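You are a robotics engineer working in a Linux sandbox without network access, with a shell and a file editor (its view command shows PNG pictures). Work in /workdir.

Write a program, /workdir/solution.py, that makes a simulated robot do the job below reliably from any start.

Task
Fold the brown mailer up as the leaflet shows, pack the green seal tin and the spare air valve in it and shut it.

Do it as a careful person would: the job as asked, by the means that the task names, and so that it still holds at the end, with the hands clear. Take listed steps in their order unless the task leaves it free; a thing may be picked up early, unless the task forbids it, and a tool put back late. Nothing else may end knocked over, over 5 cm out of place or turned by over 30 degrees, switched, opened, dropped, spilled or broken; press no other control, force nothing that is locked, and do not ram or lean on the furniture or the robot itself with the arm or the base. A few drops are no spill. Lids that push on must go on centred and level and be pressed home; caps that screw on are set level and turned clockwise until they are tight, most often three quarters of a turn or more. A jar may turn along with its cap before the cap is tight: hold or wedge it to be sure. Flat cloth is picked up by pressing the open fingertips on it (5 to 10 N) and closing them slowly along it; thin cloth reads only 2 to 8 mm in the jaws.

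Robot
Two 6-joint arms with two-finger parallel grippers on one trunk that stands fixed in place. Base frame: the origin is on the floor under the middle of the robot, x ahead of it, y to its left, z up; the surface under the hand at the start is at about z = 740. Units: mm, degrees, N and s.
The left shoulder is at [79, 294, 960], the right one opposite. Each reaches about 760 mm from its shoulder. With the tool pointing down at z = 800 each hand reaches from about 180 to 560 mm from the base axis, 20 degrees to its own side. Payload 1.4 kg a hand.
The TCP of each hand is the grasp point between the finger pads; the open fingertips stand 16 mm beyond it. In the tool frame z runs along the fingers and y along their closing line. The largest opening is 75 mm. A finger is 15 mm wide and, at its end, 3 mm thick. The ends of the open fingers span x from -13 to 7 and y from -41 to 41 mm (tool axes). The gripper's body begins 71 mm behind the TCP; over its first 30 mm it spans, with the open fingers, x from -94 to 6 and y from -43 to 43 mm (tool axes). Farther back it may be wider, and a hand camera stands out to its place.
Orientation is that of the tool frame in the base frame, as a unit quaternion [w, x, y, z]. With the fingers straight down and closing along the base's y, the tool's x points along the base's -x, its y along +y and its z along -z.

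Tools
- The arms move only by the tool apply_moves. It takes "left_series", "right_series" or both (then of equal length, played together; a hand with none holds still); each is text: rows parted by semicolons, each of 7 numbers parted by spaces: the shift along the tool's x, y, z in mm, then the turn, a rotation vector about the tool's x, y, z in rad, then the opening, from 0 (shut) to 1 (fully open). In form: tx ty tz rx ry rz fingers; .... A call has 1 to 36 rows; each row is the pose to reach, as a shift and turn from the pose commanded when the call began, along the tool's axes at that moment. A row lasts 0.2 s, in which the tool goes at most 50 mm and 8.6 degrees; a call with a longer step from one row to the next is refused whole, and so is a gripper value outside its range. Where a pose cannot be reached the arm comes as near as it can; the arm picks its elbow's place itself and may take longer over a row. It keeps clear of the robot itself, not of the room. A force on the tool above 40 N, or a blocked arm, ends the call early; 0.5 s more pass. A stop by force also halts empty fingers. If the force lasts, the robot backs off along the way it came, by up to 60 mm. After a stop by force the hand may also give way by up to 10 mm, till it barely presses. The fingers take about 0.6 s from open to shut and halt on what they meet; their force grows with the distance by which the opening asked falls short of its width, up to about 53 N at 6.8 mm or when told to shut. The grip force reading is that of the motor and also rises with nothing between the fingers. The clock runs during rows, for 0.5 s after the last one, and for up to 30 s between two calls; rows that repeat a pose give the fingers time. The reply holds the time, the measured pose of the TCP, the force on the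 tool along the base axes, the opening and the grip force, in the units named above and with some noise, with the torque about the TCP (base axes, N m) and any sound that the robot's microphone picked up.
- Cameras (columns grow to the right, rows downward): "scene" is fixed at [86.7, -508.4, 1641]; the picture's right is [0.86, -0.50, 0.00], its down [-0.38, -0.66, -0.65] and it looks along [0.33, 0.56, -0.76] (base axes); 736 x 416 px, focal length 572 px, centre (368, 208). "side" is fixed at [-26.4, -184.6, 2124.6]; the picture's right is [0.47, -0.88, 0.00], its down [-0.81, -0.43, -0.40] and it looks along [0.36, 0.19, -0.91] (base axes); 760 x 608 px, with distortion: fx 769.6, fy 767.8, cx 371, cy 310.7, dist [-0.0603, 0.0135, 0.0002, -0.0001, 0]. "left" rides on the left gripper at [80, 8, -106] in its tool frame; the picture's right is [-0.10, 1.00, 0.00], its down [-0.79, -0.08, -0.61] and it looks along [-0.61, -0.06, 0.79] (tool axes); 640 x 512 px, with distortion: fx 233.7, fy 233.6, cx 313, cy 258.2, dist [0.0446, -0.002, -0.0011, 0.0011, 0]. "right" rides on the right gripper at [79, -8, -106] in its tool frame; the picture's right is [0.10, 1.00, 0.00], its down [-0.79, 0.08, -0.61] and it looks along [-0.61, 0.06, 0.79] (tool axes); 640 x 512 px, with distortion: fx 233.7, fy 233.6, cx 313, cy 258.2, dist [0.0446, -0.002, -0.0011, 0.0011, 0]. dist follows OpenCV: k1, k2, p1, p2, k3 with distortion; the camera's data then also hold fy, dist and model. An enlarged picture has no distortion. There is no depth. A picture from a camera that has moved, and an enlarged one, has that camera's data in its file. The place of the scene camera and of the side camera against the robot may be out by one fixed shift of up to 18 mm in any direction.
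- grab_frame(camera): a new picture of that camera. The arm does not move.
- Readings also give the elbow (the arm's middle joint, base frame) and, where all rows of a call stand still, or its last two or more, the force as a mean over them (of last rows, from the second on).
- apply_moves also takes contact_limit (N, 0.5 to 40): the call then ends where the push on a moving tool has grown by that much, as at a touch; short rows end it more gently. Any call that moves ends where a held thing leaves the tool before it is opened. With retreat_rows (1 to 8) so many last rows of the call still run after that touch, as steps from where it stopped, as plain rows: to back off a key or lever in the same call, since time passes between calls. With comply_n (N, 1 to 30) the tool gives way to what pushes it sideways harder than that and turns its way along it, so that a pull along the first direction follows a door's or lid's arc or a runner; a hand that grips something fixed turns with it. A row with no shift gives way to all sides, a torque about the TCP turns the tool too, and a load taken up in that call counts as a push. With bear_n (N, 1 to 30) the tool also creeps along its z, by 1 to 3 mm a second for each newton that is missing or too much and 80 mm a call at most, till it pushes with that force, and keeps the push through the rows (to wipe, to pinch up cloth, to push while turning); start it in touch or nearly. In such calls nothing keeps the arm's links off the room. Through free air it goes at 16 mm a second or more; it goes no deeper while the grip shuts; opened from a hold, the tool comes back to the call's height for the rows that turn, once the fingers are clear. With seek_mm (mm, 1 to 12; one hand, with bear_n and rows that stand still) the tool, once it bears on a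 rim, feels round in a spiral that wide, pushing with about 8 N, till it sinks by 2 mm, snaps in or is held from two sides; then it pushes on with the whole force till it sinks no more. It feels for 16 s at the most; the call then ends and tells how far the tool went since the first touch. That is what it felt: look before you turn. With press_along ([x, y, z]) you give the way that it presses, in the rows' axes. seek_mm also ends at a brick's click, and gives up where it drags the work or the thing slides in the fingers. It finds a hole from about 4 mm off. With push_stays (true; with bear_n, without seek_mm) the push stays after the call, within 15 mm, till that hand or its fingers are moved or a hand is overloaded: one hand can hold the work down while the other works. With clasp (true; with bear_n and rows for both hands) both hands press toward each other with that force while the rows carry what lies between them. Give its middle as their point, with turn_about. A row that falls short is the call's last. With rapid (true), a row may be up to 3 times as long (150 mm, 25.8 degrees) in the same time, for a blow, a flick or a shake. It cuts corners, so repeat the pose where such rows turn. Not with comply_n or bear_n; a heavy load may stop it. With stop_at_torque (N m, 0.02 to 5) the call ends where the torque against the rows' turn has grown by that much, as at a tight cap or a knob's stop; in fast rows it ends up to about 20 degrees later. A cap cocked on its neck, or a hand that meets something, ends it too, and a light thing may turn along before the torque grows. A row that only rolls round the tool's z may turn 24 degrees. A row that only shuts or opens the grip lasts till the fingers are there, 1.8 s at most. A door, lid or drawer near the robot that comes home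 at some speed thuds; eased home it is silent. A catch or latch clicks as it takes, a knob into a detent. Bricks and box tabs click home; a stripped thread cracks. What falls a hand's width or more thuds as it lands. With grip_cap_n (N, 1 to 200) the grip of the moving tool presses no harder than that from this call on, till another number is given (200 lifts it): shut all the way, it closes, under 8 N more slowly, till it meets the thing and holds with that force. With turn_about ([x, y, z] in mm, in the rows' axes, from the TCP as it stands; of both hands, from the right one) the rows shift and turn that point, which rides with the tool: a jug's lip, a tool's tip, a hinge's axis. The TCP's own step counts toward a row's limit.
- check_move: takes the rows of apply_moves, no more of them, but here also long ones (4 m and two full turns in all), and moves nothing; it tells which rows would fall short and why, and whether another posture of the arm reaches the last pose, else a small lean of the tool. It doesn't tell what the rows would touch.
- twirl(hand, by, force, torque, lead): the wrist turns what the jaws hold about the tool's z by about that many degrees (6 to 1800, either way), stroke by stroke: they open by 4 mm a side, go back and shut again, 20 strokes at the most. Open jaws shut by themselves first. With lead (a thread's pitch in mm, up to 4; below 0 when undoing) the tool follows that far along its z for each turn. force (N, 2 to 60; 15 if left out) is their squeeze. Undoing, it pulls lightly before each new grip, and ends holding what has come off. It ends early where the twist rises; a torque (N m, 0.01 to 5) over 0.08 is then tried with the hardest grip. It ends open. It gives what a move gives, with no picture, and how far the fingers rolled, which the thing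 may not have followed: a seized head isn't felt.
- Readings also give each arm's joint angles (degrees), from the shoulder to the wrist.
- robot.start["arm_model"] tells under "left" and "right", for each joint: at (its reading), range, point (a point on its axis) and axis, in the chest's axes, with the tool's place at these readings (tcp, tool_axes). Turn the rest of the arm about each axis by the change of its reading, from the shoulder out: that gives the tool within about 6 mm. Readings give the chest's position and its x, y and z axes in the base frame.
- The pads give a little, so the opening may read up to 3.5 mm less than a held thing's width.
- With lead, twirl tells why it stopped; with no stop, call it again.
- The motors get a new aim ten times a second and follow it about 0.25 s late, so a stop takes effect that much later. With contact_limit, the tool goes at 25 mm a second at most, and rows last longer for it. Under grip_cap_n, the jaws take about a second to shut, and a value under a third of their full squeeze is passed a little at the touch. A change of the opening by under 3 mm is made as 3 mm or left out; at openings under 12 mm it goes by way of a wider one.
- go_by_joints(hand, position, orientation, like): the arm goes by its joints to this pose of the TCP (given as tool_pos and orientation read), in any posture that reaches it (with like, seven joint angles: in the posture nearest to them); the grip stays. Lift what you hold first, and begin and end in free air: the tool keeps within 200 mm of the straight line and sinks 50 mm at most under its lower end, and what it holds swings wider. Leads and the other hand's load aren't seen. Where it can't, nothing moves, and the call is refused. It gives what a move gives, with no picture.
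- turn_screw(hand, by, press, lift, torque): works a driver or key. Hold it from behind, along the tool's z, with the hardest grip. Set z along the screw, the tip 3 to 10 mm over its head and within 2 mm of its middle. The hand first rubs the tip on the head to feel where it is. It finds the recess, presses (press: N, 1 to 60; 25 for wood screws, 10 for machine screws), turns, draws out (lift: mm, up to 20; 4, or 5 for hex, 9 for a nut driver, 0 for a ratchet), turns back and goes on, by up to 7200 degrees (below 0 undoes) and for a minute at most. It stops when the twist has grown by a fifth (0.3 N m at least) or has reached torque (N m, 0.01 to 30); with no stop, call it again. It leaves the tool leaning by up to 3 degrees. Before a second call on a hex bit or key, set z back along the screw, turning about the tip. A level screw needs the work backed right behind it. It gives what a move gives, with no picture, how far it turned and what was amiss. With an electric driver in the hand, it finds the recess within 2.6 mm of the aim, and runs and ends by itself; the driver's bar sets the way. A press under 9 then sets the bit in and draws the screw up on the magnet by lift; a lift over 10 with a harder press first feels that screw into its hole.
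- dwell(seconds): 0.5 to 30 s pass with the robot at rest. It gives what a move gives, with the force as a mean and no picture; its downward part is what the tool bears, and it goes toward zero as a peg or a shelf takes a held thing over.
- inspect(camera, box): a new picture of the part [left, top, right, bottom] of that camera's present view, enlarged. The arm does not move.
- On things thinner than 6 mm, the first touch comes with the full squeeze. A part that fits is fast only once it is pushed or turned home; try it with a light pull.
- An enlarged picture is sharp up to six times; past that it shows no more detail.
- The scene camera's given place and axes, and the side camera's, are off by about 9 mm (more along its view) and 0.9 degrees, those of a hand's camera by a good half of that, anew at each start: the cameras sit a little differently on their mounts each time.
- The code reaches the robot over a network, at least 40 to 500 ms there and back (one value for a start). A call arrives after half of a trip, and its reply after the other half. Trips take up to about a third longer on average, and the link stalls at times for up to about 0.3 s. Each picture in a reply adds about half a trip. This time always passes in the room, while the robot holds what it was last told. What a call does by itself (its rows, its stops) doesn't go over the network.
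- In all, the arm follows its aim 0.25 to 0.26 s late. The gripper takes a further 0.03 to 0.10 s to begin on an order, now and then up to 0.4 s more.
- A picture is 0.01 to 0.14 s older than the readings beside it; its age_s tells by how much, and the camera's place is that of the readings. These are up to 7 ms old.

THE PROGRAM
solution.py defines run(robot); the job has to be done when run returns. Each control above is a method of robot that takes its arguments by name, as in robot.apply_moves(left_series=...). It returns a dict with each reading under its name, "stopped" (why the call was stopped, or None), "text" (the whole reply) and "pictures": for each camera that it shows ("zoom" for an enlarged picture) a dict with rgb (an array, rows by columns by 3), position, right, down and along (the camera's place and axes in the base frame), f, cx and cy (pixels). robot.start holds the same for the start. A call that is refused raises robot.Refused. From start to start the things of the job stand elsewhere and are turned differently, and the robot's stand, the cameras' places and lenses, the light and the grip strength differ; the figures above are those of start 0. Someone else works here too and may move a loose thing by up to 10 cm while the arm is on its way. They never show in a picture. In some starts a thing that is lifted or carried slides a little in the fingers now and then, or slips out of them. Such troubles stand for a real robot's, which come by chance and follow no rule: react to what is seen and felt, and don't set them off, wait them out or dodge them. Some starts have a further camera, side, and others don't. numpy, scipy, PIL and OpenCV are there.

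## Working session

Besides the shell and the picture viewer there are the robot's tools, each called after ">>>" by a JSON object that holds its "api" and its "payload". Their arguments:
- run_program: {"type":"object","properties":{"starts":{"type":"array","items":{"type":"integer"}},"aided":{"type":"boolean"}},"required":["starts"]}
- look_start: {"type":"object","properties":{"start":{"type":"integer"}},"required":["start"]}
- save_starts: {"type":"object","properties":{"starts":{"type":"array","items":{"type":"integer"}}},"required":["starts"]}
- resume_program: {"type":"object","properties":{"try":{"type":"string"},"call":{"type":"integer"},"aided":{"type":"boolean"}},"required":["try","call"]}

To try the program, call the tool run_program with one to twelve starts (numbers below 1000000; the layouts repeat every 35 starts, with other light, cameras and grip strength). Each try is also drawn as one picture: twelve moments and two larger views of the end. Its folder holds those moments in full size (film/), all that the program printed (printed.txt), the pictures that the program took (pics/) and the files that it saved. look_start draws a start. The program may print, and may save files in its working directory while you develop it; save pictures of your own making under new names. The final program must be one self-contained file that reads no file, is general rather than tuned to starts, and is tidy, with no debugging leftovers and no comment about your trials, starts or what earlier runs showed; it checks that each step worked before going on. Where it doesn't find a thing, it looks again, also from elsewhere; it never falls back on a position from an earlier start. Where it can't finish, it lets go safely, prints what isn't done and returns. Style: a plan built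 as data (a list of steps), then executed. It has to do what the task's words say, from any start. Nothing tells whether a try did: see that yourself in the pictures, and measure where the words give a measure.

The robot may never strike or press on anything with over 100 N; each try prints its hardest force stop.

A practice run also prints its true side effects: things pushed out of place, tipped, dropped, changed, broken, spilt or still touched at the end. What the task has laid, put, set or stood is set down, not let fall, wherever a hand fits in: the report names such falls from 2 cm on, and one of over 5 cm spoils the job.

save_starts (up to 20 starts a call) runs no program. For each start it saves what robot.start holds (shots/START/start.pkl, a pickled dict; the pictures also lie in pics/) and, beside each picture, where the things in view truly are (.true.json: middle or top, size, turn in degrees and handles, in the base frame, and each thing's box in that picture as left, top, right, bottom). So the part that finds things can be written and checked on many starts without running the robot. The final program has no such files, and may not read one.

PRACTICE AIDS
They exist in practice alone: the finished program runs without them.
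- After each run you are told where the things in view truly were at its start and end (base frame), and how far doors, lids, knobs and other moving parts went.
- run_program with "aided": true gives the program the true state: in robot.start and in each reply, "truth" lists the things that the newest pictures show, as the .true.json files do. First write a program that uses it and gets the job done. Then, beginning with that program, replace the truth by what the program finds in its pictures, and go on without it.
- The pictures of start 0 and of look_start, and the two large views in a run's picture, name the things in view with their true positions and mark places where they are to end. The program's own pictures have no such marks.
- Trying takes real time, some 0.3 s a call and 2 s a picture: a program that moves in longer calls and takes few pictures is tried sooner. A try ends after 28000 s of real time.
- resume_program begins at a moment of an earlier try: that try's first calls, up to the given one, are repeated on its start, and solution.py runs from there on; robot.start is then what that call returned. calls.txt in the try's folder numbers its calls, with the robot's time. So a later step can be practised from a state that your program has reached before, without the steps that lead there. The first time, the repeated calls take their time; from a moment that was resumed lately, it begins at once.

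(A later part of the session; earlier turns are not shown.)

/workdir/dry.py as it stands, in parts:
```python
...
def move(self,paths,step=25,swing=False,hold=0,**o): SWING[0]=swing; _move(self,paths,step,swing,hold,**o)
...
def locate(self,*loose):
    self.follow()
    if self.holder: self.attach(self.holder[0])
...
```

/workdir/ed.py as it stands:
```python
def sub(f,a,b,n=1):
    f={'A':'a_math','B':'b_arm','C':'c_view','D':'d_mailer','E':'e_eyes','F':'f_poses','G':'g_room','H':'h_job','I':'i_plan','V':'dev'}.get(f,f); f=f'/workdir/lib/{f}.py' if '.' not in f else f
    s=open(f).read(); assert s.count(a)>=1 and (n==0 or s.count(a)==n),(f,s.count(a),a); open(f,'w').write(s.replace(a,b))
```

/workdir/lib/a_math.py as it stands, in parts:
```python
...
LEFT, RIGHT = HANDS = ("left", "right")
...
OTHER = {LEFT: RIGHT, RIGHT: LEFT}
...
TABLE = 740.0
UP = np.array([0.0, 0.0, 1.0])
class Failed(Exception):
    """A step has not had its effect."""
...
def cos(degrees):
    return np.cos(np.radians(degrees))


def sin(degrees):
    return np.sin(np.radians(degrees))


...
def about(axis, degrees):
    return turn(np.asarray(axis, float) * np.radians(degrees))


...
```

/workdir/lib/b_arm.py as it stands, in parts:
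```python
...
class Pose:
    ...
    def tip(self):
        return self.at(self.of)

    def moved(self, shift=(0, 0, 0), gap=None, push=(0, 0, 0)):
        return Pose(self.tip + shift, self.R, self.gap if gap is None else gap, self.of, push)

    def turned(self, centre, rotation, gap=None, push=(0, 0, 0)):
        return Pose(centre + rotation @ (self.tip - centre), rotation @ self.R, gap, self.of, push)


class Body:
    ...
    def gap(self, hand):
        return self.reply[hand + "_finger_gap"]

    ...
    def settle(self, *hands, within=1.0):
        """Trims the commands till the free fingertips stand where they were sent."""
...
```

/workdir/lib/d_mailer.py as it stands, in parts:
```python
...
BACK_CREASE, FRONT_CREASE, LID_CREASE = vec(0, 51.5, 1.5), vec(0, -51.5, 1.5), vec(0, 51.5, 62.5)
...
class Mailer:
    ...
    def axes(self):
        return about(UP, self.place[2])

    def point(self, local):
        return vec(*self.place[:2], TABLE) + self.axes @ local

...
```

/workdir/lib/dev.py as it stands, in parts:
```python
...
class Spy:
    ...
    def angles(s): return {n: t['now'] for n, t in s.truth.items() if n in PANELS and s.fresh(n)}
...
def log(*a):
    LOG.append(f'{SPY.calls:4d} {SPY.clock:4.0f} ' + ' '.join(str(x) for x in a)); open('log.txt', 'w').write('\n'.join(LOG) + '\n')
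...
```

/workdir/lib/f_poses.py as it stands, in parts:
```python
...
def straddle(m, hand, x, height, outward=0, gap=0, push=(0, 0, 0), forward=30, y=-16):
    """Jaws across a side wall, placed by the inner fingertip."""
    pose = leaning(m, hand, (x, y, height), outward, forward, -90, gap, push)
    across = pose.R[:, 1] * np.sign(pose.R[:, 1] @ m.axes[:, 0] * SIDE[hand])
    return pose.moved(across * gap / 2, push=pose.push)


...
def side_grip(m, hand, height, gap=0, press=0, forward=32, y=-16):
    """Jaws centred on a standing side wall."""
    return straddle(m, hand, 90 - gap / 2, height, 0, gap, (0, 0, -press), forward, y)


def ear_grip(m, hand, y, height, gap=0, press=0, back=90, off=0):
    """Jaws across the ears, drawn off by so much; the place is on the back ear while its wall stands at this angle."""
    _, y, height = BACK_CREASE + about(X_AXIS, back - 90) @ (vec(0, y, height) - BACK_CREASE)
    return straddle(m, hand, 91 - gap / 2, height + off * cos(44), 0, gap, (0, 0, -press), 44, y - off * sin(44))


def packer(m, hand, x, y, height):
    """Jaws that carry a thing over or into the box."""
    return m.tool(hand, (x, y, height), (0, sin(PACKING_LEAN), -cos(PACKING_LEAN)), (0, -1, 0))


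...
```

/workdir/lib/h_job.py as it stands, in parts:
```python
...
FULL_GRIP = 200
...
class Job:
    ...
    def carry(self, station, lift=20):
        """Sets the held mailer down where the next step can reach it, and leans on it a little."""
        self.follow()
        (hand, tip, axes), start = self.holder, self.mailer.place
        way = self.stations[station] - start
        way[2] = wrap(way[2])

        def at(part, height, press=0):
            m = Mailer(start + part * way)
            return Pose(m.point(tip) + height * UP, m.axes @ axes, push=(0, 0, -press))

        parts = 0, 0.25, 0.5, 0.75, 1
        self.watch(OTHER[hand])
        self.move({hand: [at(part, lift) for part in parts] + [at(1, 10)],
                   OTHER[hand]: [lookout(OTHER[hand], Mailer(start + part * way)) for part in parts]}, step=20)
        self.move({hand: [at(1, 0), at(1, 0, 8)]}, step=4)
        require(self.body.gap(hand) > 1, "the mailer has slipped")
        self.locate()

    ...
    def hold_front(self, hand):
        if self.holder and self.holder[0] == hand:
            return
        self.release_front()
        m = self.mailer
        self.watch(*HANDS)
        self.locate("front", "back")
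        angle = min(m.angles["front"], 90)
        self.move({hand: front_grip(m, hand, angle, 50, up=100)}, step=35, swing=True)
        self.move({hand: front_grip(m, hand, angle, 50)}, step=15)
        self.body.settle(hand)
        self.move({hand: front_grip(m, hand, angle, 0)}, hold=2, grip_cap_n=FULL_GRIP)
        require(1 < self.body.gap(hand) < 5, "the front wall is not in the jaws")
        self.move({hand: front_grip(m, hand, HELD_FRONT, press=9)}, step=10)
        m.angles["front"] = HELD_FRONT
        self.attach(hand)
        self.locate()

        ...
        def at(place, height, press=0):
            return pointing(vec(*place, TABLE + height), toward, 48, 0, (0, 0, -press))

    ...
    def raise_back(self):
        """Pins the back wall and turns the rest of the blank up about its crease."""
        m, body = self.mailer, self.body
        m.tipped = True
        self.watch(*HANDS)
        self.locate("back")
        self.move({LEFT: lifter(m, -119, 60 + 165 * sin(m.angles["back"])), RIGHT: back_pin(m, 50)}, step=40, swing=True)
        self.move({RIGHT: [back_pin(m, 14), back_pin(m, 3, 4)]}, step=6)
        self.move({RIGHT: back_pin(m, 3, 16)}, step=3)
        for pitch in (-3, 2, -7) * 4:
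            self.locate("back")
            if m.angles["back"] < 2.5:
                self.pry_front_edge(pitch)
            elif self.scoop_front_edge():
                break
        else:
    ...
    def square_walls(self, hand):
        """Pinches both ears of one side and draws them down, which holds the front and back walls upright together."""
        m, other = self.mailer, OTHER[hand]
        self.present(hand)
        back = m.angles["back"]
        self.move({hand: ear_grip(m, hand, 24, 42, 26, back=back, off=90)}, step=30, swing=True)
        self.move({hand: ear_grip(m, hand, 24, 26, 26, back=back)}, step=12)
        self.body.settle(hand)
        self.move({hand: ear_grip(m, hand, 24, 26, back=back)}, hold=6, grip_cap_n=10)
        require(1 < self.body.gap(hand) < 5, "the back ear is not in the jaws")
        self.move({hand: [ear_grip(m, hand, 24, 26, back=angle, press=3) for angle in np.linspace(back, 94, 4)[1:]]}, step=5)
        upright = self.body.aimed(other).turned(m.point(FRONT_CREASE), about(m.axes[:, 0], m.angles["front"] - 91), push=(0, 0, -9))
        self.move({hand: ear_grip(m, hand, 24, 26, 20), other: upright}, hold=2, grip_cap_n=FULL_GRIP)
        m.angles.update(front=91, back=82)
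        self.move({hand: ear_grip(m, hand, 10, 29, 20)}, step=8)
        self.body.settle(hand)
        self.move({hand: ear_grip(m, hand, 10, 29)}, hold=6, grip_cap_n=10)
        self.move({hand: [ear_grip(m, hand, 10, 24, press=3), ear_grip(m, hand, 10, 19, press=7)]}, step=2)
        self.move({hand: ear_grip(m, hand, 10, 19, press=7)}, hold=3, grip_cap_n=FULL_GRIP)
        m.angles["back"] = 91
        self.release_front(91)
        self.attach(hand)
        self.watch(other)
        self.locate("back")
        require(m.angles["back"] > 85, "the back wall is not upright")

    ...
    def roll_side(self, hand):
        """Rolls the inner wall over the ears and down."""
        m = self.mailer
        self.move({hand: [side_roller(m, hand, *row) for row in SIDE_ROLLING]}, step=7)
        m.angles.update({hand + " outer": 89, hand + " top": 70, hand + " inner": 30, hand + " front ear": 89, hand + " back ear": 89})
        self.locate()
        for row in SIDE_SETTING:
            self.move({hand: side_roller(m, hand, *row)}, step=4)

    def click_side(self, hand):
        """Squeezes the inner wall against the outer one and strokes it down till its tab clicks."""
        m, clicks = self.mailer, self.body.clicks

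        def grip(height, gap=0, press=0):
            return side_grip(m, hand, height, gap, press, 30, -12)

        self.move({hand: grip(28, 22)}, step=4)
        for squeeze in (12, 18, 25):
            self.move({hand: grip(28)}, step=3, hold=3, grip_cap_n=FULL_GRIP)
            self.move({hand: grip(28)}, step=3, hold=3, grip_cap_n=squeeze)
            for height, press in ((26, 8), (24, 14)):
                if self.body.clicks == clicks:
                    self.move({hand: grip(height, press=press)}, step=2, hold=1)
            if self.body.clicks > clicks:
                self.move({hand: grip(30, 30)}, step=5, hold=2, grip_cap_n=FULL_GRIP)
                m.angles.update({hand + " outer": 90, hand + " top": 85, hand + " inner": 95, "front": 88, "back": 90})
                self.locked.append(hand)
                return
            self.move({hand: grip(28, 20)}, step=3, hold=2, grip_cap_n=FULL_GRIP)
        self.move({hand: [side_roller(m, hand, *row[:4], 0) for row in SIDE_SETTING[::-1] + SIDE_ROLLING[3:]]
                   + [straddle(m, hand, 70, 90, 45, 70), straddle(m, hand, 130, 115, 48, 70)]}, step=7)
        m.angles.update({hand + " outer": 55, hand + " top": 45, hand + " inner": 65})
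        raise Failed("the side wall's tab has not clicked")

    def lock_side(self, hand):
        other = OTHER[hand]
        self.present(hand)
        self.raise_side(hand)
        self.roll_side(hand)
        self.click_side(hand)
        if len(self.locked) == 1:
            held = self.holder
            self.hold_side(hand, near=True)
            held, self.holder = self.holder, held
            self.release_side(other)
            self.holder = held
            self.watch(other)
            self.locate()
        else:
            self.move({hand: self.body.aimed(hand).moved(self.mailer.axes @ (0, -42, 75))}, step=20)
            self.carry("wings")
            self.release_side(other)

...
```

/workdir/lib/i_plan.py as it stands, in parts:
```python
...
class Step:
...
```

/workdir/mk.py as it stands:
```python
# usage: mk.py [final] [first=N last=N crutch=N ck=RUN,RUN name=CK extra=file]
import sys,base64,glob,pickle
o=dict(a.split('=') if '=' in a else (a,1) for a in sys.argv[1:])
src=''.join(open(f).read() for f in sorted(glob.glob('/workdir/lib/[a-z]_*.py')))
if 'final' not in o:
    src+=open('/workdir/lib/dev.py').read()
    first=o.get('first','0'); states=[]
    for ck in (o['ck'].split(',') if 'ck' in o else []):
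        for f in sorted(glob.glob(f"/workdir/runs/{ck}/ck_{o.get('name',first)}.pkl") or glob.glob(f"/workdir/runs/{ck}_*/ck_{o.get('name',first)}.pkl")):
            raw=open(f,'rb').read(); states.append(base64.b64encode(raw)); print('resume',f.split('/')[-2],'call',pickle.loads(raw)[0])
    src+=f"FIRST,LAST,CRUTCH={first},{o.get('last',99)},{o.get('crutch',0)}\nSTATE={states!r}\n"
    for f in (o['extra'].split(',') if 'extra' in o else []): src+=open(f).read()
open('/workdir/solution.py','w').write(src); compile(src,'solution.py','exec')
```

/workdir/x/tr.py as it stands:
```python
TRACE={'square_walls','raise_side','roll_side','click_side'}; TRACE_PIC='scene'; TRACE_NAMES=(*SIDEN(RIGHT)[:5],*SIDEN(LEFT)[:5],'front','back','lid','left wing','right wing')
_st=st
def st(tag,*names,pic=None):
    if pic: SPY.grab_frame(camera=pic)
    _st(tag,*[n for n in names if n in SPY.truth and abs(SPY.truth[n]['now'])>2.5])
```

```bash
cd /workdir && cat > /tmp/e.py <<'EOF'
from ed import sub
s=open('lib/f_poses.py').read()
a=s.index('def ear_grip'); b=s.index('def packer')
s=s[:a]+'''def ear_grip(m, hand, y, height, gap=0, press=0, back=90, off=0):
    """Jaws across the ears, drawn off by so much; they turn with the back wall, which stands at this angle."""
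    pose = straddle(m, hand, 91 - gap / 2, height + off * cos(44), 0, gap, forward=44, y=y - off * sin(44))
    return pose.turned(m.point(BACK_CREASE), about(m.axes[:, 0], back - 90), gap, (0, 0, -press))


'''+s[b:]
open('lib/f_poses.py','w').write(s)
sub('H','''        self.locate("front", "back")
        angle = min(m.angles["front"], 90)
''','''        self.locate("back")
        angle = m.angles["front"]
''')
sub('H','ear_grip(m, hand, 24, 26, back=angle, press=3) for angle in np.linspace(back, 94, 4)[1:]]','ear_grip(m, hand, 24, 26, back=angle, press=2) for angle in np.linspace(back, 93, 4)[1:]]')
EOF
PYTHONPATH=. python3 /tmp/e.py; ONLY="leaf J hands trunk swing table panel" python3 dry.py 8 9 17 8; python3 mk.py first=8 last=11 crutch=1 ck=092_start17 extra=x/tr.py
```

```text
layout 17 edge 249.0 {'tin': (array([373., 213.]), -3.0), 'valve': (array([ 382., -257.]), 108.0)} (array([633., 244., 740.]), -6)
   8 square_walls:1476 rpanel -1 carriage-lid
   8 square_walls:1478 rpanel -1 carriage-lid
   8 square_walls:1480 rpanel 3 carriage-right front ear
   8 square_walls:1482 hands 24 carriage-body row 0/3
   8 square_walls:1484 hands 24 carriage-body row 1/2
   8 square_walls:1486 hands 24 carriage-body row 0/7
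   8 square_walls:1487 hands 24 carriage-body row 3/6; rpanel 2 carriage-right front ear
   8 square_walls:1488 hands 24 carriage-body row 1/4; rpanel 2 carriage-right front ear
   8 release_front:1125<square_walls:1490 hands 24 carriage-body row 1/2
   8 release_front:1126<square_walls:1490 hands 23 finger-body row 1/2
   8 release_front:1127<square_walls:1490 hands 22 body-j5 row 2/5
   time 302
layout 8 edge 150.0 {'tin': (array([231., 227.]), -59.0), 'valve': (array([ 278., -334.]), -161.0)} (array([435., 130., 740.]), -9)
   8 square_walls:1476 rpanel -1 carriage-lid
   8 square_walls:1478 rpanel -1 carriage-lid
   8 square_walls:1480 rpanel 3 carriage-right front ear
   8 square_walls:1482 hands 24 carriage-body row 0/3
   8 square_walls:1484 hands 24 carriage-body row 1/2
   8 square_walls:1486 hands 24 carriage-body row 0/7
   8 square_walls:1487 hands 24 carriage-body row 3/6; rpanel 2 carriage-right front ear
   8 square_walls:1488 hands 24 carriage-body row 1/4; rpanel 2 carriage-right front ear
   8 release_front:1125<square_walls:1490 hands 24 carriage-body row 1/2
   8 release_front:1126<square_walls:1490 hands 23 finger-body row 1/2
   8 release_front:1127<square_walls:1490 hands 24 carriage-body row 0/5
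   time 307
resume 092_start17 call 228
```

```bash
cd /workdir && sed -n 1,40p clear.py | cut -c1-220
```

```text
# development: point-cloud model of a hand and wrist, for clearances
import numpy as np
from scipy.spatial import cKDTree
def _box(x0,x1,y0,y1,z0,z1,s=6):
    g=np.meshgrid(*[np.linspace(a,b,max(2,int(abs(b-a)/s)+1)) for a,b in ((x0,x1),(y0,y1),(z0,z1))],indexing='ij')
    P=np.stack(g,-1); m=np.ones(P.shape[:3],bool); m[1:-1,1:-1,1:-1]=False; return P[m]
def _cyl(a,b,r,s=7):
    a,b=np.array(a,float),np.array(b,float); z=(b-a)/np.linalg.norm(b-a); x=np.cross(z,[.3,.5,.8]); x/=np.linalg.norm(x); y=np.cross(z,x)
    t=np.linspace(0,2*np.pi,int(6.3*r/s),endpoint=False); ring=np.cos(t)[:,None]*x+np.sin(t)[:,None]*y
    return np.concatenate([a+f*(b-a)+r*ring for f in np.linspace(0,1,int(np.linalg.norm(b-a)/s)+2)]+[c+k*r*ring for c in (a,b) for k in (.3,.65)])
def finger(gap,side):
    P=[]
    for z in np.arange(16,-49,-2.5):
        x0=np.interp(-z,[-16,-14,-3,16,32,41,45],[-8,-10,-20,-40,-60,-80,-100]); th=np.interp(-z,[-16,11,29,48],[3,6.4,14,21])
        for x in np.linspace(x0,7,max(3,int((7-x0)/4))):
            P+= [(x,side*gap/2,z),(x,side*(gap/2+th*np.interp(x,[x0,min(x0+25,-1)],[.5 if z<0 else 1,1])),z)]
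    return np.array(P)
def parts(hand,gap):
    cy=8 if hand=='left' else -8
    w=35+gap/2
    return {'finger':np.r_[finger(gap,1),finger(gap,-1)],'carriage':_box(-100,7,-w,w,-48,-60),'body':_box(-100,6,-43,43,-60,-85),
      'motor':_cyl((-44,0,-85),(-44,0,-195),29),'camera':np.r_[_box(64,96,cy-16,cy+16,-106,-138),_cyl((0,cy,-80),(70,cy,-122),6)]}
_cache={}
def cloud(arm,p,R,gap):
    key=(arm.hand,round(gap))
    if key not in _cache: _cache[key]=parts(arm.hand,gap)
    out={k:p+v@R.T for k,v in _cache[key].items()}
    q=arm.solve(p,R); pts,_=arm.chain(q)
    o=np.array([np.cos(np.radians(q[0])),np.sin(np.radians(q[0])),0]); ac=np.array([-o[1],o[0],0])
    lean=np.radians(q[1]+q[2]+q[3]); x=o*np.cos(lean)-np.array([0,0,1])*np.sin(lean)
    out['j5']=_cyl(pts[3]-30*x,pts[3]-85*x,30); out['j4']=_cyl(pts[2]-35*ac,pts[2]+35*ac,32); out['fore']=_cyl(pts[1],pts[2],33,12)
    return out
def nearest(A,B):
    best=(1e9,)
    for ka,a in A.items():
        t=cKDTree(a)
        for kb,b in B.items():
            if np.linalg.norm(a.mean(0)-b.mean(0))>350: continue
            d=t.query(b,distance_upper_bound=min(best[0],200))[0].min()
            if d<best[0]: best=(d,ka,kb)
```

```bash
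cd /workdir && cat > /tmp/e.py <<'EOF'
from ed import sub
sub('H','ear_grip(m, hand, 24, 26','ear_grip(m, hand, 19, 28',0)
sub('H','ear_grip(m, hand, 24, 42','ear_grip(m, hand, 19, 42',0)
sub('G','ear_grip(m, RIGHT, 24, 42','ear_grip(m, RIGHT, 19, 42',0)
EOF
PYTHONPATH=. python3 /tmp/e.py; python3 mk.py first=8 last=11 crutch=1 ck=092_start17 extra=x/tr.py
```

```text
resume 092_start17 call 228
```

>>> {"api": "resume_program", "payload": {"try": "092_start17", "call": 228, "aided": true}}

```text
start 17: the program ran to its end; ended at 643 s after 174 calls; force stops 0; side effects: none; picture: runs/093_start17/film.png
truly, at the start (base frame, mm): brown mailer middle [478.0, 32.0, 741.0], turned -171.0 degrees; green seal tin middle [373.0, 213.0, 748.0], turned -3.0 degrees; brown mailer inside top [479.0, 28.0, 743.0], turned -171.0 degrees; spare air valve middle [382.0, -257.0, 749.0], turned 108.0 degrees; brown mailer right front ear middle [355.0, 95.0, 741.0], turned to -0.0 degrees (shut 90.0, open 0.0); brown mailer right lid wing middle [400.0, -144.0, 741.0], turned to 0.0 degrees (shut 90.0, open 0.0); brown mailer right back ear middle [379.0, -64.0, 741.0], turned to 0.0 degrees (shut 90.0, open 0.0); brown mailer front wall middle [466.0, 113.0, 741.0], turned to 0.0 degrees (shut 90.0, open 0.0); brown mailer right inner wall middle [290.0, 3.0, 741.0], turned to -0.0 degrees (shut 90.0, open 0.0); brown mailer right wall top middle [322.0, 8.0, 741.0], turned to -0.0 degrees (shut 90.0, open 0.0); brown mailer right outer wall middle [356.0, 13.0, 741.0], turned to -0.0 degrees (shut 90.0, open 0.0); brown mailer lid middle [503.0, -128.0, 741.0], turned to -0.0 degrees (shut 90.0, open 0.0); brown mailer back wall middle [491.0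, -49.0, 741.0], turned to -0.0 degrees (shut 90.0, open 0.0); brown mailer tuck flap middle [515.0, -204.0, 741.0], turned to -0.0 degrees (shut 90.0, open 0.0); brown mailer left front ear middle [577.0, 129.0, 741.0], turned to -0.0 degrees (shut 90.0, open 0.0); brown mailer left outer wall middle [601.0, 51.0, 741.0], turned to -0.0 degrees (shut 90.0, open 0.0)
truly, at the end (base frame, mm): brown mailer middle [402.0, 0.0, 741.0], turned -90.0 degrees; green seal tin middle [393.0, 300.0, 748.0], turned -5.0 degrees; brown mailer inside top [406.0, 0.0, 743.0], turned -90.0 degrees; spare air valve middle [378.0, -429.0, 749.0], turned 178.0 degrees; brown mailer left wall top middle [402.0, 90.0, 802.0], turned to 90.9 degrees (shut 90.0, open 0.0); brown mailer left front ear middle [372.0, 89.0, 771.0], turned to 89.4 degrees (shut 90.0, open 0.0); brown mailer left outer wall middle [402.0, 93.0, 772.0], turned to 89.5 degrees (shut 90.0, open 0.0); brown mailer left inner wall middle [402.0, 86.0, 773.0], turned to 88.5 degrees (shut 90.0, open 0.0); brown mailer left lid wing middle [455.0, 104.0, 852.0], turned to 0.1 degrees (shut 90.0, open 0.0); brown mailer left back ear middle [431.0, 90.0, 771.0], turned to 89.4 degrees (shut 90.0, open 0.0); brown mailer front wall middle [350.0, -1.0, 772.0], turned to 89.1 degrees (shut 90.0, open 0.0); brown mailer lid middle [456.0, 0.0, 852.0], turned to -0.4 degrees (shut 90.0, open 0.0); brown mailer right lid wing middle [457.0, -104.0, 852.0], turned to 0.1 degrees (shut 90.0, open 0.0); brown mailer right wall top middle [403.0, -91.0, 803.0], turned to 81.1 degrees (shut 90.0, open 0.0); brown mailer back wall middle [454.0, 0.0, 772.0], turned to 89.2 degrees (shut 90.0, open 0.0); brown mailer tuck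 flap middle [457.0, 0.0, 929.0], turned to -0.0 degrees (shut 90.0, open 0.0)
truly, parts that move: brown mailer right front ear turns from 90 (shut) to 0 (open) degrees: -0 at the start, -1.2 to 150.8 on the way, 89.4 at the end; brown mailer right lid wing turns from 90 (shut) to 0 (open) degrees: 0 at the start, 0 to 0.1 on the way, 0.1 at the end; brown mailer right back ear turns from 90 (shut) to 0 (open) degrees: 0 at the start, 0 to 142.7 on the way, 89.4 at the end; brown mailer front wall turns from 90 (shut) to 0 (open) degrees: 0 at the start, 0 to 91.2 on the way, 89.1 at the end; brown mailer right inner wall turns from 90 (shut) to 0 (open) degrees: -0 at the start, -0.1 to 112.8 on the way, 98.2 at the end; brown mailer right wall top turns from 90 (shut) to 0 (open) degrees: -0 at the start, -0.1 to 98.9 on the way, 81.1 at the end; brown mailer right outer wall turns from 90 (shut) to 0 (open) degrees: -0 at the start, -0 to 90.4 on the way, 89.6 at the end; brown mailer lid turns from 90 (shut) to 0 (open) degrees: -0 at the start, -0.7 to -0 on the way, -0.4 at the end
roll the right side in and lock it: the side wall's tab has not clicked
NOT DONE 10 roll the right side in and lock it
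```

```bash
cd /workdir && cut -c1-230 $(ls -d runs/* | tail -1)/log.txt
```

```text
 228  437 == 8 hold both walls upright
 230  441    square_walls:1475: l [-41 -54  31] F[1 1 7] g2 r [ 96  24 144] F[ 4 -7 -2] g26 RFE=88 RBE=82 LFE=92 LBE=83 front=86 back=60
 232  444    square_walls:1476: l [-41 -54  31] F[0 1 9] g2 r [99 36 44] F[ 0 -1  3] g26 RFE=88 RBE=82 LFE=92 LBE=83 front=86 back=60
 238  450    square_walls:1478: l [-41 -54  31] F[0 0 8] g2 r [90 36 40] F[1 0 0] g2 RFE=88 RBE=90 LFE=92 LBE=83 front=86 back=60
 240  453    square_walls:1480: l [-41 -55  31] F[0 1 7] g2 r [94 12 25] F[ 1 -3  9] g3 RFE=88 RBE=89 LFE=92 LBE=83 front=86 back=93
 242  455    square_walls:1482: l [-42 -52  31] F[-2 -4  8] g2 r [87 18 32] F[ 1 -1 -2] g20 RFE=88 RBE=86 LFE=92 LBE=83 front=91 back=76
 244  456    square_walls:1484: l [-42 -52  31] F[-1 -3  8] g2 r [90  7 29] F[-2  5 -4] g20 RFE=88 RBE=82 LFE=92 LBE=83 front=91 back=76
 250  464    square_walls:1486: l [-42 -51  31] F[ 0 -2  9] g2 r [91 10 29] F[2 1 1] g3 RFE=90 RBE=91 LFE=92 LBE=83 front=91 back=75
 252  466    square_walls:1487: l [-42 -50  31] F[ 1 -1  7] g2 r [91  9 14] F[ 1 -9 17] g3 RFE=91 RBE=90 LFE=92 LBE=83 front=91 back=90
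 254  468    square_walls:1488: l [-42 -50  31] F[ 0 -1  8] g2 r [91  9 14] F[ 1 -5 15] g2 RFE=91 RBE=91 LFE=92 LBE=83 front=91 back=90
 259  475    square_walls:1492: l [-176  -95  150] F[2 4 1] g75 r [93  4 14] F[ 1 -4 13] g2 RFE=91 RBE=91 LFE=92 LBE=83 front=91 back=90
 261  475  loc square_walls:1493 [423  -8 -90] err [-2.7 -1.1  0.6] front=91 LFE=92 LBE=83 back=90(-1) RFE=91 RBE=91  mis 0.06 0.3s 
 261  475 == 9 roll the left side in and lock it
 265  481  loc carry:1079 [ 417 -126  -88] err [-3.6 -2.5  0.6] front=91 LFE=92 back=90 RFE=91 RBE=91  mis 0.06 0.2s 
 267  486    raise_side:1500: l [-254  -18   66] F[0 0 3] g0 r [88 10 54] F[ 0  0 -5] g2 RFE=90 RBE=90 LFE=92 LBE=83 front=91 back=90
 269  488    raise_side:1501: l [-242  -15   11] F[-2 -3  5] g0 r [88  9 54] F[ 1  0 -6] g2 RFE=90 RBE=90 LFE=92 LBE=83 front=91 back=90
 274  493    raise_side:1503: l [-200  -23   10] F[-3 -3  4] g0 r [91 10 55] F[ 0  1 -5] g2 RFE=90 RBE=90 LFE=92 LBE=83 front=91 back=90
 276  496    raise_side:1504: l [-199  -25   17] F[ 0  3 -6] g0 r [91  5 19] F[0 1 3] g2 RFE=90 RBE=90 LO=12 LT=6 LI=5 LFE=92 LBE=83 front=91 back=90
 278  498    raise_side:1505: l [-197  -24   24] F[ 0  3 -6] g0 r [90  8 11] F[ 1 -7 30] g2 RFE=91 RBE=91 LO=13 LT=8 LI=7 LFE=92 LBE=83 front=91 back=90
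 280  501    raise_side:1506: l [-113  -22   79] F[-4 -3  3] g40 r [90  8 11] F[ 1 -7 29] g2 RFE=91 RBE=91 LO=86 LT=6 LI=5 LFE=92 LBE=89 front=91 back=90
 282  505    roll_side:1511: l [-83 -25  42] F[0 1 6] g47 r [89  8 11] F[ 2 -6 28] g2 RFE=91 RBE=91 LO=87 LT=95 LI=12 LFE=92 LBE=89 front=91 back=90
 284  505  loc roll_side:1513 [ 415 -126  -87] err [-4.1 -3.2  0.8] front=91 LFE=92 LO=87 LBE=89 LT=96(-26) RFE=91 LI=11(+19) RBE=91  mis 0.07 0.3s 
 286  508    roll_side:1515: l [-83 -22  41] F[-1  1 -2] g47 r [89 10 11] F[ 1 -7 28] g2 RFE=91 RBE=91 LO=88 LT=98 LI=15 LFE=92 LBE=89 front=91 back=90
 288  509    roll_side:1515: l [-82 -22  37] F[-3 -2  5] g36 r [89 10 12] F[ 0 -5 28] g2 RFE=91 RBE=91 LO=88 LT=98 LI=34 LFE=92 LBE=89 front=91 back=90
 290  512    roll_side:1515: l [-87 -22  32] F[-6 -3  2] g21 r [89 10 12] F[ 1 -7 27] g2 RFE=91 RBE=91 LO=89 LT=98 LI=62 LFE=90 LBE=89 front=91 back=90
 292  514    click_side:1524: l [-87 -21  31] F[-8 -4 12] g21 r [89 11 12] F[ 2 -5 28] g2 RFE=91 RBE=91 LO=89 LT=98 LI=63 LFE=89 LBE=89 front=91 back=90
 294  516    click_side:1526: l [-88 -20  31] F[-7 -4 12] g18 r [89 11 12] F[ 2 -6 28] g2 RFE=91 RBE=91 LO=90 LT=84 LI=81 LFE=91 LBE=90 front=91 back=90
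 296  518    click_side:1527: l [-88 -19  31] F[-1  0 11] g18 r [89 11 13] F[ 1 -5 27] g2 RFE=91 RBE=91 LO=90 LT=82 LI=83 LFE=91 LBE=90 front=91 back=90
 298  520    click_side:1530: l [-91 -21  26] F[-2 -3 27] g18 r [88 12 13] F[ 2 -4 26] g2 RFE=91 RBE=91 LO=90 LT=82 LI=84 LFE=91 LBE=90 front=91 back=90
 300  522    click_side:1530: l [-92 -23  20] F[-6 -6 37] g18 r [89 12 13] F[ 1 -4 25] g2 RFE=91 RBE=91 LO=90 LT=81 LI=84 LFE=91 LBE=90 front=91 back=90
 302  524    click_side:1536: l [-88 -15  28] F[ 0  0 -2] g20 r [88 12 13] F[ 2 -4 26] g2 RFE=91 RBE=91 LO=89 LT=78 LI=89 LFE=89 LBE=89 front=91 back=90
 304  526    click_side:1526: l [-91 -14  29] F[6 5 0] g8 r [89 12 13] F[ 2 -6 26] g2 RFE=91 RBE=91 LO=90 LT=68 LI=112 LFE=90 LBE=90 front=91 back=90
 306  528    click_side:1527: l [-91 -14  29] F[-6 -2  0] g9 r [89 12 13] F[ 1 -4 23] g2 RFE=91 RBE=91 LO=90 LT=68 LI=112 LFE=90 LBE=90 front=91 back=90
 308  530    click_side:1530: l [-92 -16  24] F[-3 -3 21] g9 r [89 12 13] F[ 0 -2 20] g2 RFE=91 RBE=91 LO=90 LT=71 LI=110 LFE=90 LBE=90 front=91 back=90
 310  532    click_side:1530: l [-96 -17  17] F[-1 -2 27] g9 r [89 12 13] F[ 1 -2 21] g2 RFE=91 RBE=91 LO=90 LT=75 LI=105 LFE=90 LBE=90 front=91 back=90
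 312  535    click_side:1536: l [-95 -16  27] F[ 0  1 -4] g20 r [88 13 13] F[ 0 -3 22] g2 RFE=91 RBE=91 LO=90 LT=78 LI=102 LFE=90 LBE=90 front=91 back=90
 314  537    click_side:1526: l [-91 -15  28] F[0 2 1] g9 r [88 13 13] F[ 1 -4 20] g2 RFE=91 RBE=91 LO=90 LT=77 LI=103 LFE=90 LBE=90 front=91 back=90
 316  539    click_side:1527: l [-91 -15  28] F[ 1  3 -1] g9 r [88 13 13] F[ 1 -2 20] g2 RFE=91 RBE=91 LO=90 LT=77 LI=103 LFE=90 LBE=90 front=91 back=90
 318  541    click_side:1530: l [-93 -16  23] F[ 1  0 18] g9 r [88 13 13] F[ 1 -1 20] g2 RFE=91 RBE=91 LO=90 LT=79 LI=101 LFE=90 LBE=90 front=91 back=90
 319  543    HEAR click_side:1530 heard: click
 320  543    click_side:1530: l [-96 -18  18] F[ 0 -2 28] g9 r [88 13 13] F[ 0 -1 18] g2 RFE=92 RBE=91 LO=90 LT=80 LI=100 LFE=90 LBE=90 front=91 back=90
 322  545    click_side:1532: l [-94 -15  30] F[-1 -1 -3] g30 r [87 13 13] F[ 1 -1 20] g2 RFE=91 RBE=91 LO=90 LT=80 LI=99 LFE=90 LBE=90 front=91 back=90
 334  561  loc lock_side:1555 [ 414 -125  -86] err [-0.3 -0.9  1.3] front=89 LFE=90 LO=90 LBE=90 LT=83 back=90 RFE=88 LI=98  mis 0.02 0.3s 
 334  561 == 10 roll the right side in and lock it
 338  566  loc carry:1079 [414  -5 -92] err [-2.6  0.6  0.8] front=89 LFE=90 LO=90 LBE=90 LT=84 back=90 RFE=87 LI=97  mis 0.06 0.2s 
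 340  571    raise_side:1500: l [-89 -18  75] F[ 0  1 -4] g9 r [251 -13  67] F[-1 -2  3] g0 RFE=87 RBE=82 LO=90 LT=83 LI=97 LFE=90 LBE=90 front=89 back=90
 342  573    raise_side:1501: l [-90 -18  75] F[ 2  2 -4] g9 r [239 -19   9] F[ 0 -3  4] g0 RFE=87 RBE=82 LO=90 LT=83 LI=97 LFE=90 LBE=90 front=89 back=90
 348  579    raise_side:1503: l [-94 -18  76] F[ 2  4 -2] g9 r [201 -17  13] F[ 4  3 -4] g0 RO=3 RFE=87 RBE=82 LO=90 LT=83 LI=97 LFE=90 LBE=90 front=89 back=90
 350  582    raise_side:1504: l [-92 -19  42] F[-1  0  3] g9 r [199 -17  21] F[ 1  2 -6] g0 RO=11 RT=6 RI=5 RFE=87 RBE=82 LO=90 LT=84 LI=97 LFE=90 LBE=90 front=89 back=90
 352  584    raise_side:1505: l [-94 -20  32] F[-5 -8 25] g9 r [197 -17  27] F[ 2  4 -6] g0 RO=14 RT=7 RI=7 RFE=87 RBE=82 LO=90 LT=85 LI=96 LFE=90 LBE=90 front=89 back=90
 354  588    raise_side:1506: l [-94 -20  32] F[-5 -7 27] g9 r [113 -19  82] F[ 2  4 -3] g40 RO=84 RT=6 RI=5 RFE=89 RBE=89 LO=90 LT=86 LI=94 LFE=90 LBE=90 front=89 back=90
 356  591    roll_side:1511: l [-94 -20  32] F[-3 -6 26] g9 r [ 80 -17  49] F[-1  1  5] g47 RO=88 RT=84 RI=11 RFE=89 RBE=89 LO=90 LT=87 LI=93 LFE=90 LBE=90 front=89 back=90
 358  591  loc roll_side:1513 [410  -2 -93] err [-4.   0.2  1.3] front=89 LFE=90 LO=90 LBE=90 LT=87 RFE=89 LI=93 RBE=89 RO=88 RT=84(-9) RI=10(+20)  mis 0.04 0.3s 
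 360  594    roll_side:1515: l [-91 -15  32] F[-3 -7 25] g9 r [ 83 -16  44] F[-1  2 -3] g47 RO=88 RT=98 RI=10 RFE=89 RBE=89 LO=90 LT=88 LI=93 LFE=90 LBE=90 front=89 back=90
 362  596    roll_side:1515: l [-91 -15  32] F[-2 -7 26] g9 r [ 81 -15  43] F[ 0  1 -1] g36 RO=88 RT=99 RI=25 RFE=89 RBE=89 LO=90 LT=88 LI=92 LFE=90 LBE=90 front=89 back=90
 364  597    roll_side:1515: l [-91 -15  32] F[-2 -6 25] g9 r [ 86 -16  38] F[ 3 -4  5] g21 RO=89 RT=98 RI=57 RFE=89 RBE=89 LO=90 LT=89 LI=92 LFE=90 LBE=90 front=89 back=90
 366  599    click_side:1524: l [-91 -15  32] F[-2 -8 25] g9 r [ 87 -12  33] F[ 3 -5  4] g21 RO=89 RT=98 RI=62 RFE=89 RBE=89 LO=90 LT=89 LI=92 LFE=90 LBE=90 front=89 back=90
 368  602    click_side:1526: l [-91 -14  32] F[-3 -6 26] g9 r [ 86 -13  33] F[ 1 -1  7] g18 RO=90 RT=87 RI=77 RFE=90 RBE=90 LO=90 LT=89 LI=91 LFE=90 LBE=90 front=89 back=90
 370  604    click_side:1527: l [-91 -14  32] F[-4 -8 26] g9 r [ 86 -13  33] F[ 4 -5  6] g18 RO=90 RT=86 RI=78 RFE=90 RBE=90 LO=90 LT=90 LI=91 LFE=90 LBE=90 front=89 back=90
 372  605    click_side:1530: l [-91 -14  32] F[-3 -7 24] g9 r [ 89 -13  30] F[ 2 -5 26] g18 RO=90 RT=85 RI=80 RFE=90 RBE=90 LO=90 LT=90 LI=91 LFE=90 LBE=90 front=89 back=90
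 374  607    click_side:1530: l [-91 -14  32] F[-2 -6 25] g9 r [ 91 -16  24] F[ 1 -7 31] g18 RO=90 RT=84 RI=80 RFE=90 RBE=90 LO=90 LT=90 LI=91 LFE=90 LBE=90 front=89 back=90
 376  610    click_side:1536: l [-90 -14  32] F[-2 -6 24] g9 r [ 89 -14  31] F[-1  1 -5] g20 RO=89 RT=83 RI=82 RFE=89 RBE=89 LO=90 LT=90 LI=90 LFE=90 LBE=90 front=89 back=90
 378  612    click_side:1526: l [-90 -13  32] F[-3 -5 23] g9 r [ 91 -14  33] F[ 2 -1  1] g8 RO=90 RT=68 RI=112 RFE=90 RBE=90 LO=90 LT=91 LI=90 LFE=90 LBE=90 front=88 back=90
 380  614    click_side:1527: l [-90 -13  32] F[-3 -5 23] g9 r [ 91 -13  33] F[2 0 0] g8 RO=90 RT=68 RI=112 RFE=90 RBE=90 LO=90 LT=91 LI=89 LFE=90 LBE=90 front=88 back=90
 382  616    click_side:1530: l [-90 -12  32] F[-1 -5 21] g9 r [ 93 -14  29] F[ 3 -6 25] g8 RO=90 RT=69 RI=111 RFE=90 RBE=90 LO=90 LT=91 LI=89 LFE=90 LBE=90 front=88 back=90
 384  618    click_side:1530: l [-90 -12  32] F[-2 -4 22] g9 r [ 97 -18  23] F[ 1 -5 31] g8 RO=90 RT=70 RI=110 RFE=90 RBE=90 LO=90 LT=91 LI=89 LFE=90 LBE=90 front=88 back=90
 386  620    click_side:1536: l [-90 -12  32] F[-2 -6 22] g9 r [ 91 -12  33] F[-1  0 -4] g20 RO=90 RT=70 RI=109 RFE=90 RBE=90 LO=90 LT=91 LI=89 LFE=90 LBE=90 front=88 back=90
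 388  622    click_side:1526: l [-90 -12  32] F[-2 -5 22] g9 r [ 91 -12  34] F[ 1 -1  0] g8 RO=90 RT=67 RI=113 RFE=90 RBE=90 LO=90 LT=92 LI=89 LFE=90 LBE=90 front=88 back=90
 390  624    click_side:1527: l [-90 -12  32] F[-2 -4 21] g9 r [ 91 -12  34] F[-3  6  1] g9 RO=90 RT=67 RI=113 RFE=90 RBE=90 LO=90 LT=92 LI=89 LFE=90 LBE=90 front=88 back=90
 392  626    click_side:1530: l [-90 -12  32] F[-1 -4 21] g9 r [ 93 -13  30] F[ 4 -7 26] g9 RO=90 RT=69 RI=111 RFE=90 RBE=90 LO=90 LT=92 LI=89 LFE=90 LBE=90 front=88 back=90
 394  628    click_side:1530: l [-90 -11  32] F[-1 -4 21] g9 r [ 96 -15  25] F[ 2 -7 30] g9 RO=90 RT=72 RI=108 RFE=90 RBE=90 LO=90 LT=92 LI=89 LFE=90 LBE=90 front=88 back=90
 395  630    HEAR click_side:1536 heard: click
 396  630    click_side:1536: l [-89 -12  32] F[-1 -4 20] g9 r [ 91 -11  34] F[ 0 -1 -3] g20 RO=90 RT=81 RI=98 RFE=89 RBE=89 LO=90 LT=92 LI=89 LFE=90 LBE=90 front=88 back=90
 398  636    click_side:1537: l [-89 -11  32] F[-1 -4 20] g9 r [152 -16  94] F[-2 -2 -3] g70 RO=90 RT=81 RI=98 RFE=89 RBE=89 LO=90 LT=92 LI=89 LFE=90 LBE=90 front=89 back=90
 398  636 PRINT roll the right side in and lock it: the side wall's tab has not clicked
 402  643 PRINT NOT DONE 10 roll the right side in and lock it
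```

```bash
cd /workdir && cat > /tmp/e.py <<'EOF'
from ed import sub
s=open('lib/h_job.py').read()
a=s.index('    def click_side'); b=s.index('    def lock_side')
s=s[:a]+'''    def click_side(self, hand):
        """Squeezes the inner wall against the outer one, and presses on their top till the tab clicks into its slot."""
        m, body, clicks = self.mailer, self.body, self.body.clicks
        for press in (6, 6, 10, 14, 18):
            self.move({hand: side_grip(m, hand, 31, 22, forward=30, y=-12)}, step=5, grip_cap_n=FULL_GRIP)
            self.move({hand: side_grip(m, hand, 35, forward=30, y=-12)}, step=2, hold=3)
            wall = body.pose(hand)
            top = wall.moved((TABLE + 66 - wall.tip[2]) * UP)
            if body.gap(hand) < 12 and body.clicks == clicks:
                self.move({hand: [wall.moved(gap=20), top.moved(12 * UP, 20)]}, step=12)
                self.move({hand: top.moved(10 * UP, 5)}, hold=2)
                body.settle(hand)
                self.move({hand: [top, top.moved(push=(0, 0, -press))]}, step=3, hold=1)
                self.move({hand: [top.moved(10 * UP), top.moved(10 * UP, 26)]}, step=8, hold=1)
            if body.clicks > clicks:
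                m.angles.update({hand + " outer": 90, hand + " top": 85, hand + " inner": 95, "front": 89, "back": 90})
                return self.locked.append(hand)
        raise Failed("the side wall's tab has not clicked")

'''+s[b:]
open('lib/h_job.py','w').write(s)
sub('H','[at(1, 0), at(1, 0, 8)]','[at(1, 1), at(1, 1, 5)]')
sub('H','hand + " top": 70, hand + " inner": 30','hand + " top": 90, hand + " inner": 12')
EOF
PYTHONPATH=. python3 /tmp/e.py; sed -i "1s/TRACE={[^}]*}/TRACE={'click_side','lock_side'}/" x/tr.py; python3 mk.py first=9 last=11 crutch=1 ck=093_start17 extra=x/tr.py
```

```text
resume 093_start17 call 261
```

>>> {"api": "resume_program", "payload": {"try": "093_start17", "call": 261, "aided": true}}

```text
start 17: the program ran to its end; ended at 581 s after 79 calls; force stops 0; side effects: none; picture: runs/094_start17/film.png
truly, at the start (base frame, mm): brown mailer middle [478.0, 32.0, 741.0], turned -171.0 degrees; green seal tin middle [373.0, 213.0, 748.0], turned -3.0 degrees; brown mailer inside top [479.0, 28.0, 743.0], turned -171.0 degrees; spare air valve middle [382.0, -257.0, 749.0], turned 108.0 degrees; brown mailer right front ear middle [355.0, 95.0, 741.0], turned to -0.0 degrees (shut 90.0, open 0.0); brown mailer right lid wing middle [400.0, -144.0, 741.0], turned to 0.0 degrees (shut 90.0, open 0.0); brown mailer right back ear middle [379.0, -64.0, 741.0], turned to 0.0 degrees (shut 90.0, open 0.0); brown mailer front wall middle [466.0, 113.0, 741.0], turned to 0.0 degrees (shut 90.0, open 0.0); brown mailer right inner wall middle [290.0, 3.0, 741.0], turned to -0.0 degrees (shut 90.0, open 0.0); brown mailer right wall top middle [322.0, 8.0, 741.0], turned to -0.0 degrees (shut 90.0, open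 0.0); brown mailer right outer wall middle [356.0, 13.0, 741.0], turned to -0.0 degrees (shut 90.0, open 0.0); brown mailer lid middle [503.0, -128.0, 741.0], turned to -0.0 degrees (shut 90.0, open 0.0); brown mailer back wall middle [491.0, -49.0, 741.0], turned to -0.0 degrees (shut 90.0, open 0.0); brown mailer tuck flap middle [515.0, -204.0, 741.0], turned to -0.0 degrees (shut 90.0, open 0.0); brown mailer left front ear middle [577.0, 129.0, 741.0], turned to -0.0 degrees (shut 90.0, open 0.0); brown mailer left outer wall middle [601.0, 51.0, 741.0], turned to -0.0 degrees (shut 90.0, open 0.0)
truly, at the end (base frame, mm): brown mailer middle [415.0, -124.0, 741.0], turned -87.0 degrees; green seal tin middle [393.0, 300.0, 748.0], turned -5.0 degrees; brown mailer inside top [419.0, -124.0, 743.0], turned -87.0 degrees; spare air valve middle [378.0, -429.0, 749.0], turned 178.0 degrees; brown mailer right front ear middle [383.0, -217.0, 775.0], turned to 87.5 degrees (shut 90.0, open 0.0); brown mailer right outer wall middle [420.0, -248.0, 742.0], turned to 0.7 degrees (shut 90.0, open 0.0); brown mailer right back ear middle [454.0, -216.0, 774.0], turned to 81.5 degrees (shut 90.0, open 0.0); brown mailer front wall middle [357.0, -127.0, 771.0], turned to 78.2 degrees (shut 90.0, open 0.0); brown mailer right wall top middle [422.0, -282.0, 742.0], turned to -0.0 degrees (shut 90.0, open 0.0); brown mailer right lid wing middle [492.0, -225.0, 850.0], turned to 0.1 degrees (shut 90.0, open 0.0); brown mailer right inner wall middle [423.0, -315.0, 743.0], turned to -0.1 degrees (shut 90.0, open 0.0); brown mailer left lid wing middle [483.0, -17.0, 850.0], turned to 0.1 degrees (shut 90.0, open 0.0); brown mailer left front ear middle [375.0, -37.0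, 775.0], turned to 91.8 degrees (shut 90.0, open 0.0); brown mailer left inner wall middle [409.0, 15.0, 792.0], turned to 8.5 degrees (shut 90.0, open 0.0); brown mailer back wall middle [472.0, -122.0, 772.0], turned to 79.0 degrees (shut 90.0, open 0.0); brown mailer left back ear middle [446.0, -31.0, 774.0], turned to 83.5 degrees (shut 90.0, open 0.0)
truly, parts that move: brown mailer right front ear turns from 90 (shut) to 0 (open) degrees: -0 at the start, -0 to 91.2 on the way, 87.5 at the end; brown mailer right lid wing turns from 90 (shut) to 0 (open) degrees: 0 at the start, 0 to 0.1 on the way, 0.1 at the end; brown mailer right back ear turns from 90 (shut) to 0 (open) degrees: 0 at the start, 0 to 91.1 on the way, 81.5 at the end; brown mailer front wall turns from 90 (shut) to 0 (open) degrees: 0 at the start, 0 to 91.2 on the way, 78.2 at the end; brown mailer right inner wall turns from 90 (shut) to 0 (open) degrees: -0 at the start, -0.1 to -0 on the way, -0.1 at the end; brown mailer right wall top turns from 90 (shut) to 0 (open) degrees: -0 at the start, -0.1 to -0 on the way, -0 at the end; brown mailer right outer wall turns from 90 (shut) to 0 (open) degrees: -0 at the start, -0 to 1 on the way, 0.7 at the end; brown mailer lid turns from 90 (shut) to 0 (open) degrees: -0 at the start, -0.6 to -0 on the way, -0.2 at the end
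roll the left side in and lock it: the side wall's tab has not clicked
NOT DONE 9 roll the left side in and lock it
```

```bash
cd /workdir && cut -c1-230 $(ls -d runs/* | tail -1)/log.txt | sed -E 's/ [LR][FB]E=(89|9[012])//g'
```

```text
 261  476 == 9 roll the left side in and lock it
 265  481  loc carry:1079 [ 416 -126  -88] err [-1.6 -1.8  0.6] front=91 back=90  mis 0.06 0.2s 
 278  503  loc roll_side:1513 [ 415 -128  -88] err [-2.8 -2.3  1.2] front=91 LI=12 LT=94 LO=85  mis 0.08 0.2s 
 283  509    click_side:1521: l [-87 -21  32] F[-6 -4  6] g21 r [88  9 13] F[ 0 -4 15] g2 LO=89 LT=98 LI=62 front=91 back=90
 285  511    click_side:1522: l [-91 -20  35] F[ 7  6 -3] g8 r [88 10 14] F[ 1 -2 14] g2 LO=90 LT=69 LI=111 front=91 back=90
 287  514    click_side:1526: l [-93 -27  79] F[-2 -2 -2] g21 r [88 11 14] F[ 1 -3 11] g2 LO=51 LT=56 LI=60 LBE=85 front=91 back=90
 289  516    click_side:1527: l [-93 -29  75] F[-1  0  3] g6 r [88 11 14] F[ 1 -3 11] g2 LO=51 LT=56 LI=60 LBE=85 front=91 back=90
 294  522    click_side:1529: l [-92 -19  65] F[-2 -5 17] g5 r [88 11 14] F[0 0 8] g2 LO=51 LT=52 LI=68 LBE=87 front=91 back=90
 296  524    click_side:1530: l [-89 -17  78] F[ 0  0 -4] g26 r [88 11 14] F[ 0 -3 12] g2 LO=51 LT=53 LI=60 LBE=85 front=91 back=90
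 298  528    click_side:1521: l [-109  -16   45] F[ -3 -13  38] g22 r [88 11 14] F[ 0 -1  8] g2 LO=27 LT=102 LI=22 LFE=85 LBE=80 front=91 back=90
 300  531    click_side:1522: l [-105  -15   51] F[ -4 -12  25] g18 r [88 11 14] F[ 0 -1 10] g2 LO=28 LT=145 LI=-25 LFE=84 LBE=88 front=91 back=90
 302  533    click_side:1521: l [-107  -10   38] F[-2 -4 18] g23 r [88 11 14] F[0 0 8] g2 LO=6 LT=130 LI=9 LFE=81 LBE=84 front=91 back=90
 304  535    click_side:1522: l [-106   -9   40] F[-2 -4  1] g21 r [88 11 14] F[ 0 -3 11] g2 LO=7 LT=155 LI=-19 LFE=81 LBE=84 front=91 back=90
 306  537    click_side:1521: l [-99  -7  32] F[1 0 3] g22 r [88 11 14] F[-1 -3 12] g2 LO=9 LT=131 LI=24 LFE=94 LBE=94 front=91 back=90
 308  540    click_side:1522: l [-93  -7  36] F[-1  0 -6] g2 r [87 11 14] F[ 2 -2 12] g2 LT=126 LI=27 LBE=87 front=91 back=90
 310  542    click_side:1526: l [-91  -1  82] F[ 0  1 -4] g20 r [87 11 14] F[ 0 -1  8] g2 LO=15 LT=88 LI=9 LBE=84 front=91 back=90
 312  544    click_side:1527: l [-94  -3  79] F[0 1 3] g4 r [88 11 14] F[ 1 -2  9] g2 LO=15 LT=88 LI=9 LBE=84 front=91 back=90
 318  551    click_side:1529: l [-97  -6  51] F[-3  1  8] g4 r [87 11 14] F[ 0 -1 10] g2 LO=15 LT=88 LI=9 LBE=84 front=91 back=90
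 320  554    click_side:1530: l [-93 -10  77] F[ 0  1 -3] g26 r [87 11 14] F[ 1 -1 11] g2 LO=15 LT=88 LI=9 LBE=84 front=91 back=90
 322  557    click_side:1521: l [-90 -15  30] F[ 0 -1  3] g23 r [88 11 14] F[ 0 -1 10] g2 LO=15 LT=88 LI=9 LBE=84 front=91 back=90
 324  559    click_side:1522: l [-92 -14  34] F[ 0  0 -7] g2 r [87 11 14] F[ 2  0 10] g2 LO=15 LT=88 LI=9 LBE=84 front=91 back=90
 326  562    click_side:1526: l [-88 -17  78] F[ 1  1 -4] g20 r [87 11 14] F[0 0 8] g2 LO=15 LT=88 LI=9 LBE=84 front=91 back=90
 328  563    click_side:1527: l [-91 -18  76] F[ 0 -1  2] g4 r [87 11 14] F[0 0 8] g2 LO=15 LT=88 LI=9 LBE=84 front=91 back=90
 334  571    click_side:1529: l [-97 -22  44] F[1 1 6] g4 r [87 11 14] F[ 1  0 10] g2 LO=15 LT=88 LI=9 LFE=86 LBE=84 front=91 back=90
 336  573    click_side:1530: l [-91 -13  78] F[ 6  4 -2] g26 r [86 11 14] F[0 0 9] g2 LO=15 LT=88 LI=9 LBE=84 front=91 back=90
 336  573 PRINT roll the left side in and lock it: the side wall's tab has not clicked
 340  581 PRINT NOT DONE 9 roll the left side in and lock it
```

```bash
cd /workdir && cat > /tmp/e.py <<'EOF'
from ed import sub
sub('H','''                self.move({hand: [wall.moved(gap=20), top.moved(12 * UP, 20)]}, step=12)
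''','''                self.move({hand: wall.moved(-4 * UP, push=(0, 0, -8))}, step=2, hold=1)
                self.move({hand: wall.moved(-4 * UP, 18, (0, 0, -8))}, hold=4)
                self.move({hand: top.moved(12 * UP, 18)}, step=8)
''')
sub('H','''        self.roll_side(hand)
        self.click_side(hand)
''','''        self.roll_side(hand)

    def finish_side(self, hand):
        other = OTHER[hand]
        self.click_side(hand)
''')
sub('I','''    Step("roll the left side in and lock it", Job.lock_side, (LEFT,), 1),
    Step("roll the right side in and lock it", Job.lock_side, (RIGHT,), 1),
''','''    Step("roll the left side in", Job.lock_side, (LEFT,), 1),
    Step("lock the left side", Job.finish_side, (LEFT,), 1),
    Step("roll the right side in", Job.lock_side, (RIGHT,), 1),
    Step("lock the right side", Job.finish_side, (RIGHT,), 1),
''')
sub('H','(6, 6, 10, 14, 18)','(6, 12)')
EOF
PYTHONPATH=. python3 /tmp/e.py; python3 mk.py first=9 last=13 crutch=1 ck=093_start17 extra=x/tr.py
cat > lg.sh <<'EOF'
#!/bin/bash
# usage: lg.sh [n-last-runs] : compact logs
for d in $(ls -d runs/* | tail -${1:-1}); do echo "## $d"; cut -c1-230 $d/log.txt | sed -E 's/ [LR][FB]E=(89|9[012])//g; s/  +/ /g; s/\[ /[/g; s/ [0-9.]+s *$//'; done
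EOF
chmod +x lg.sh
```

```text
resume 093_start17 call 261
```

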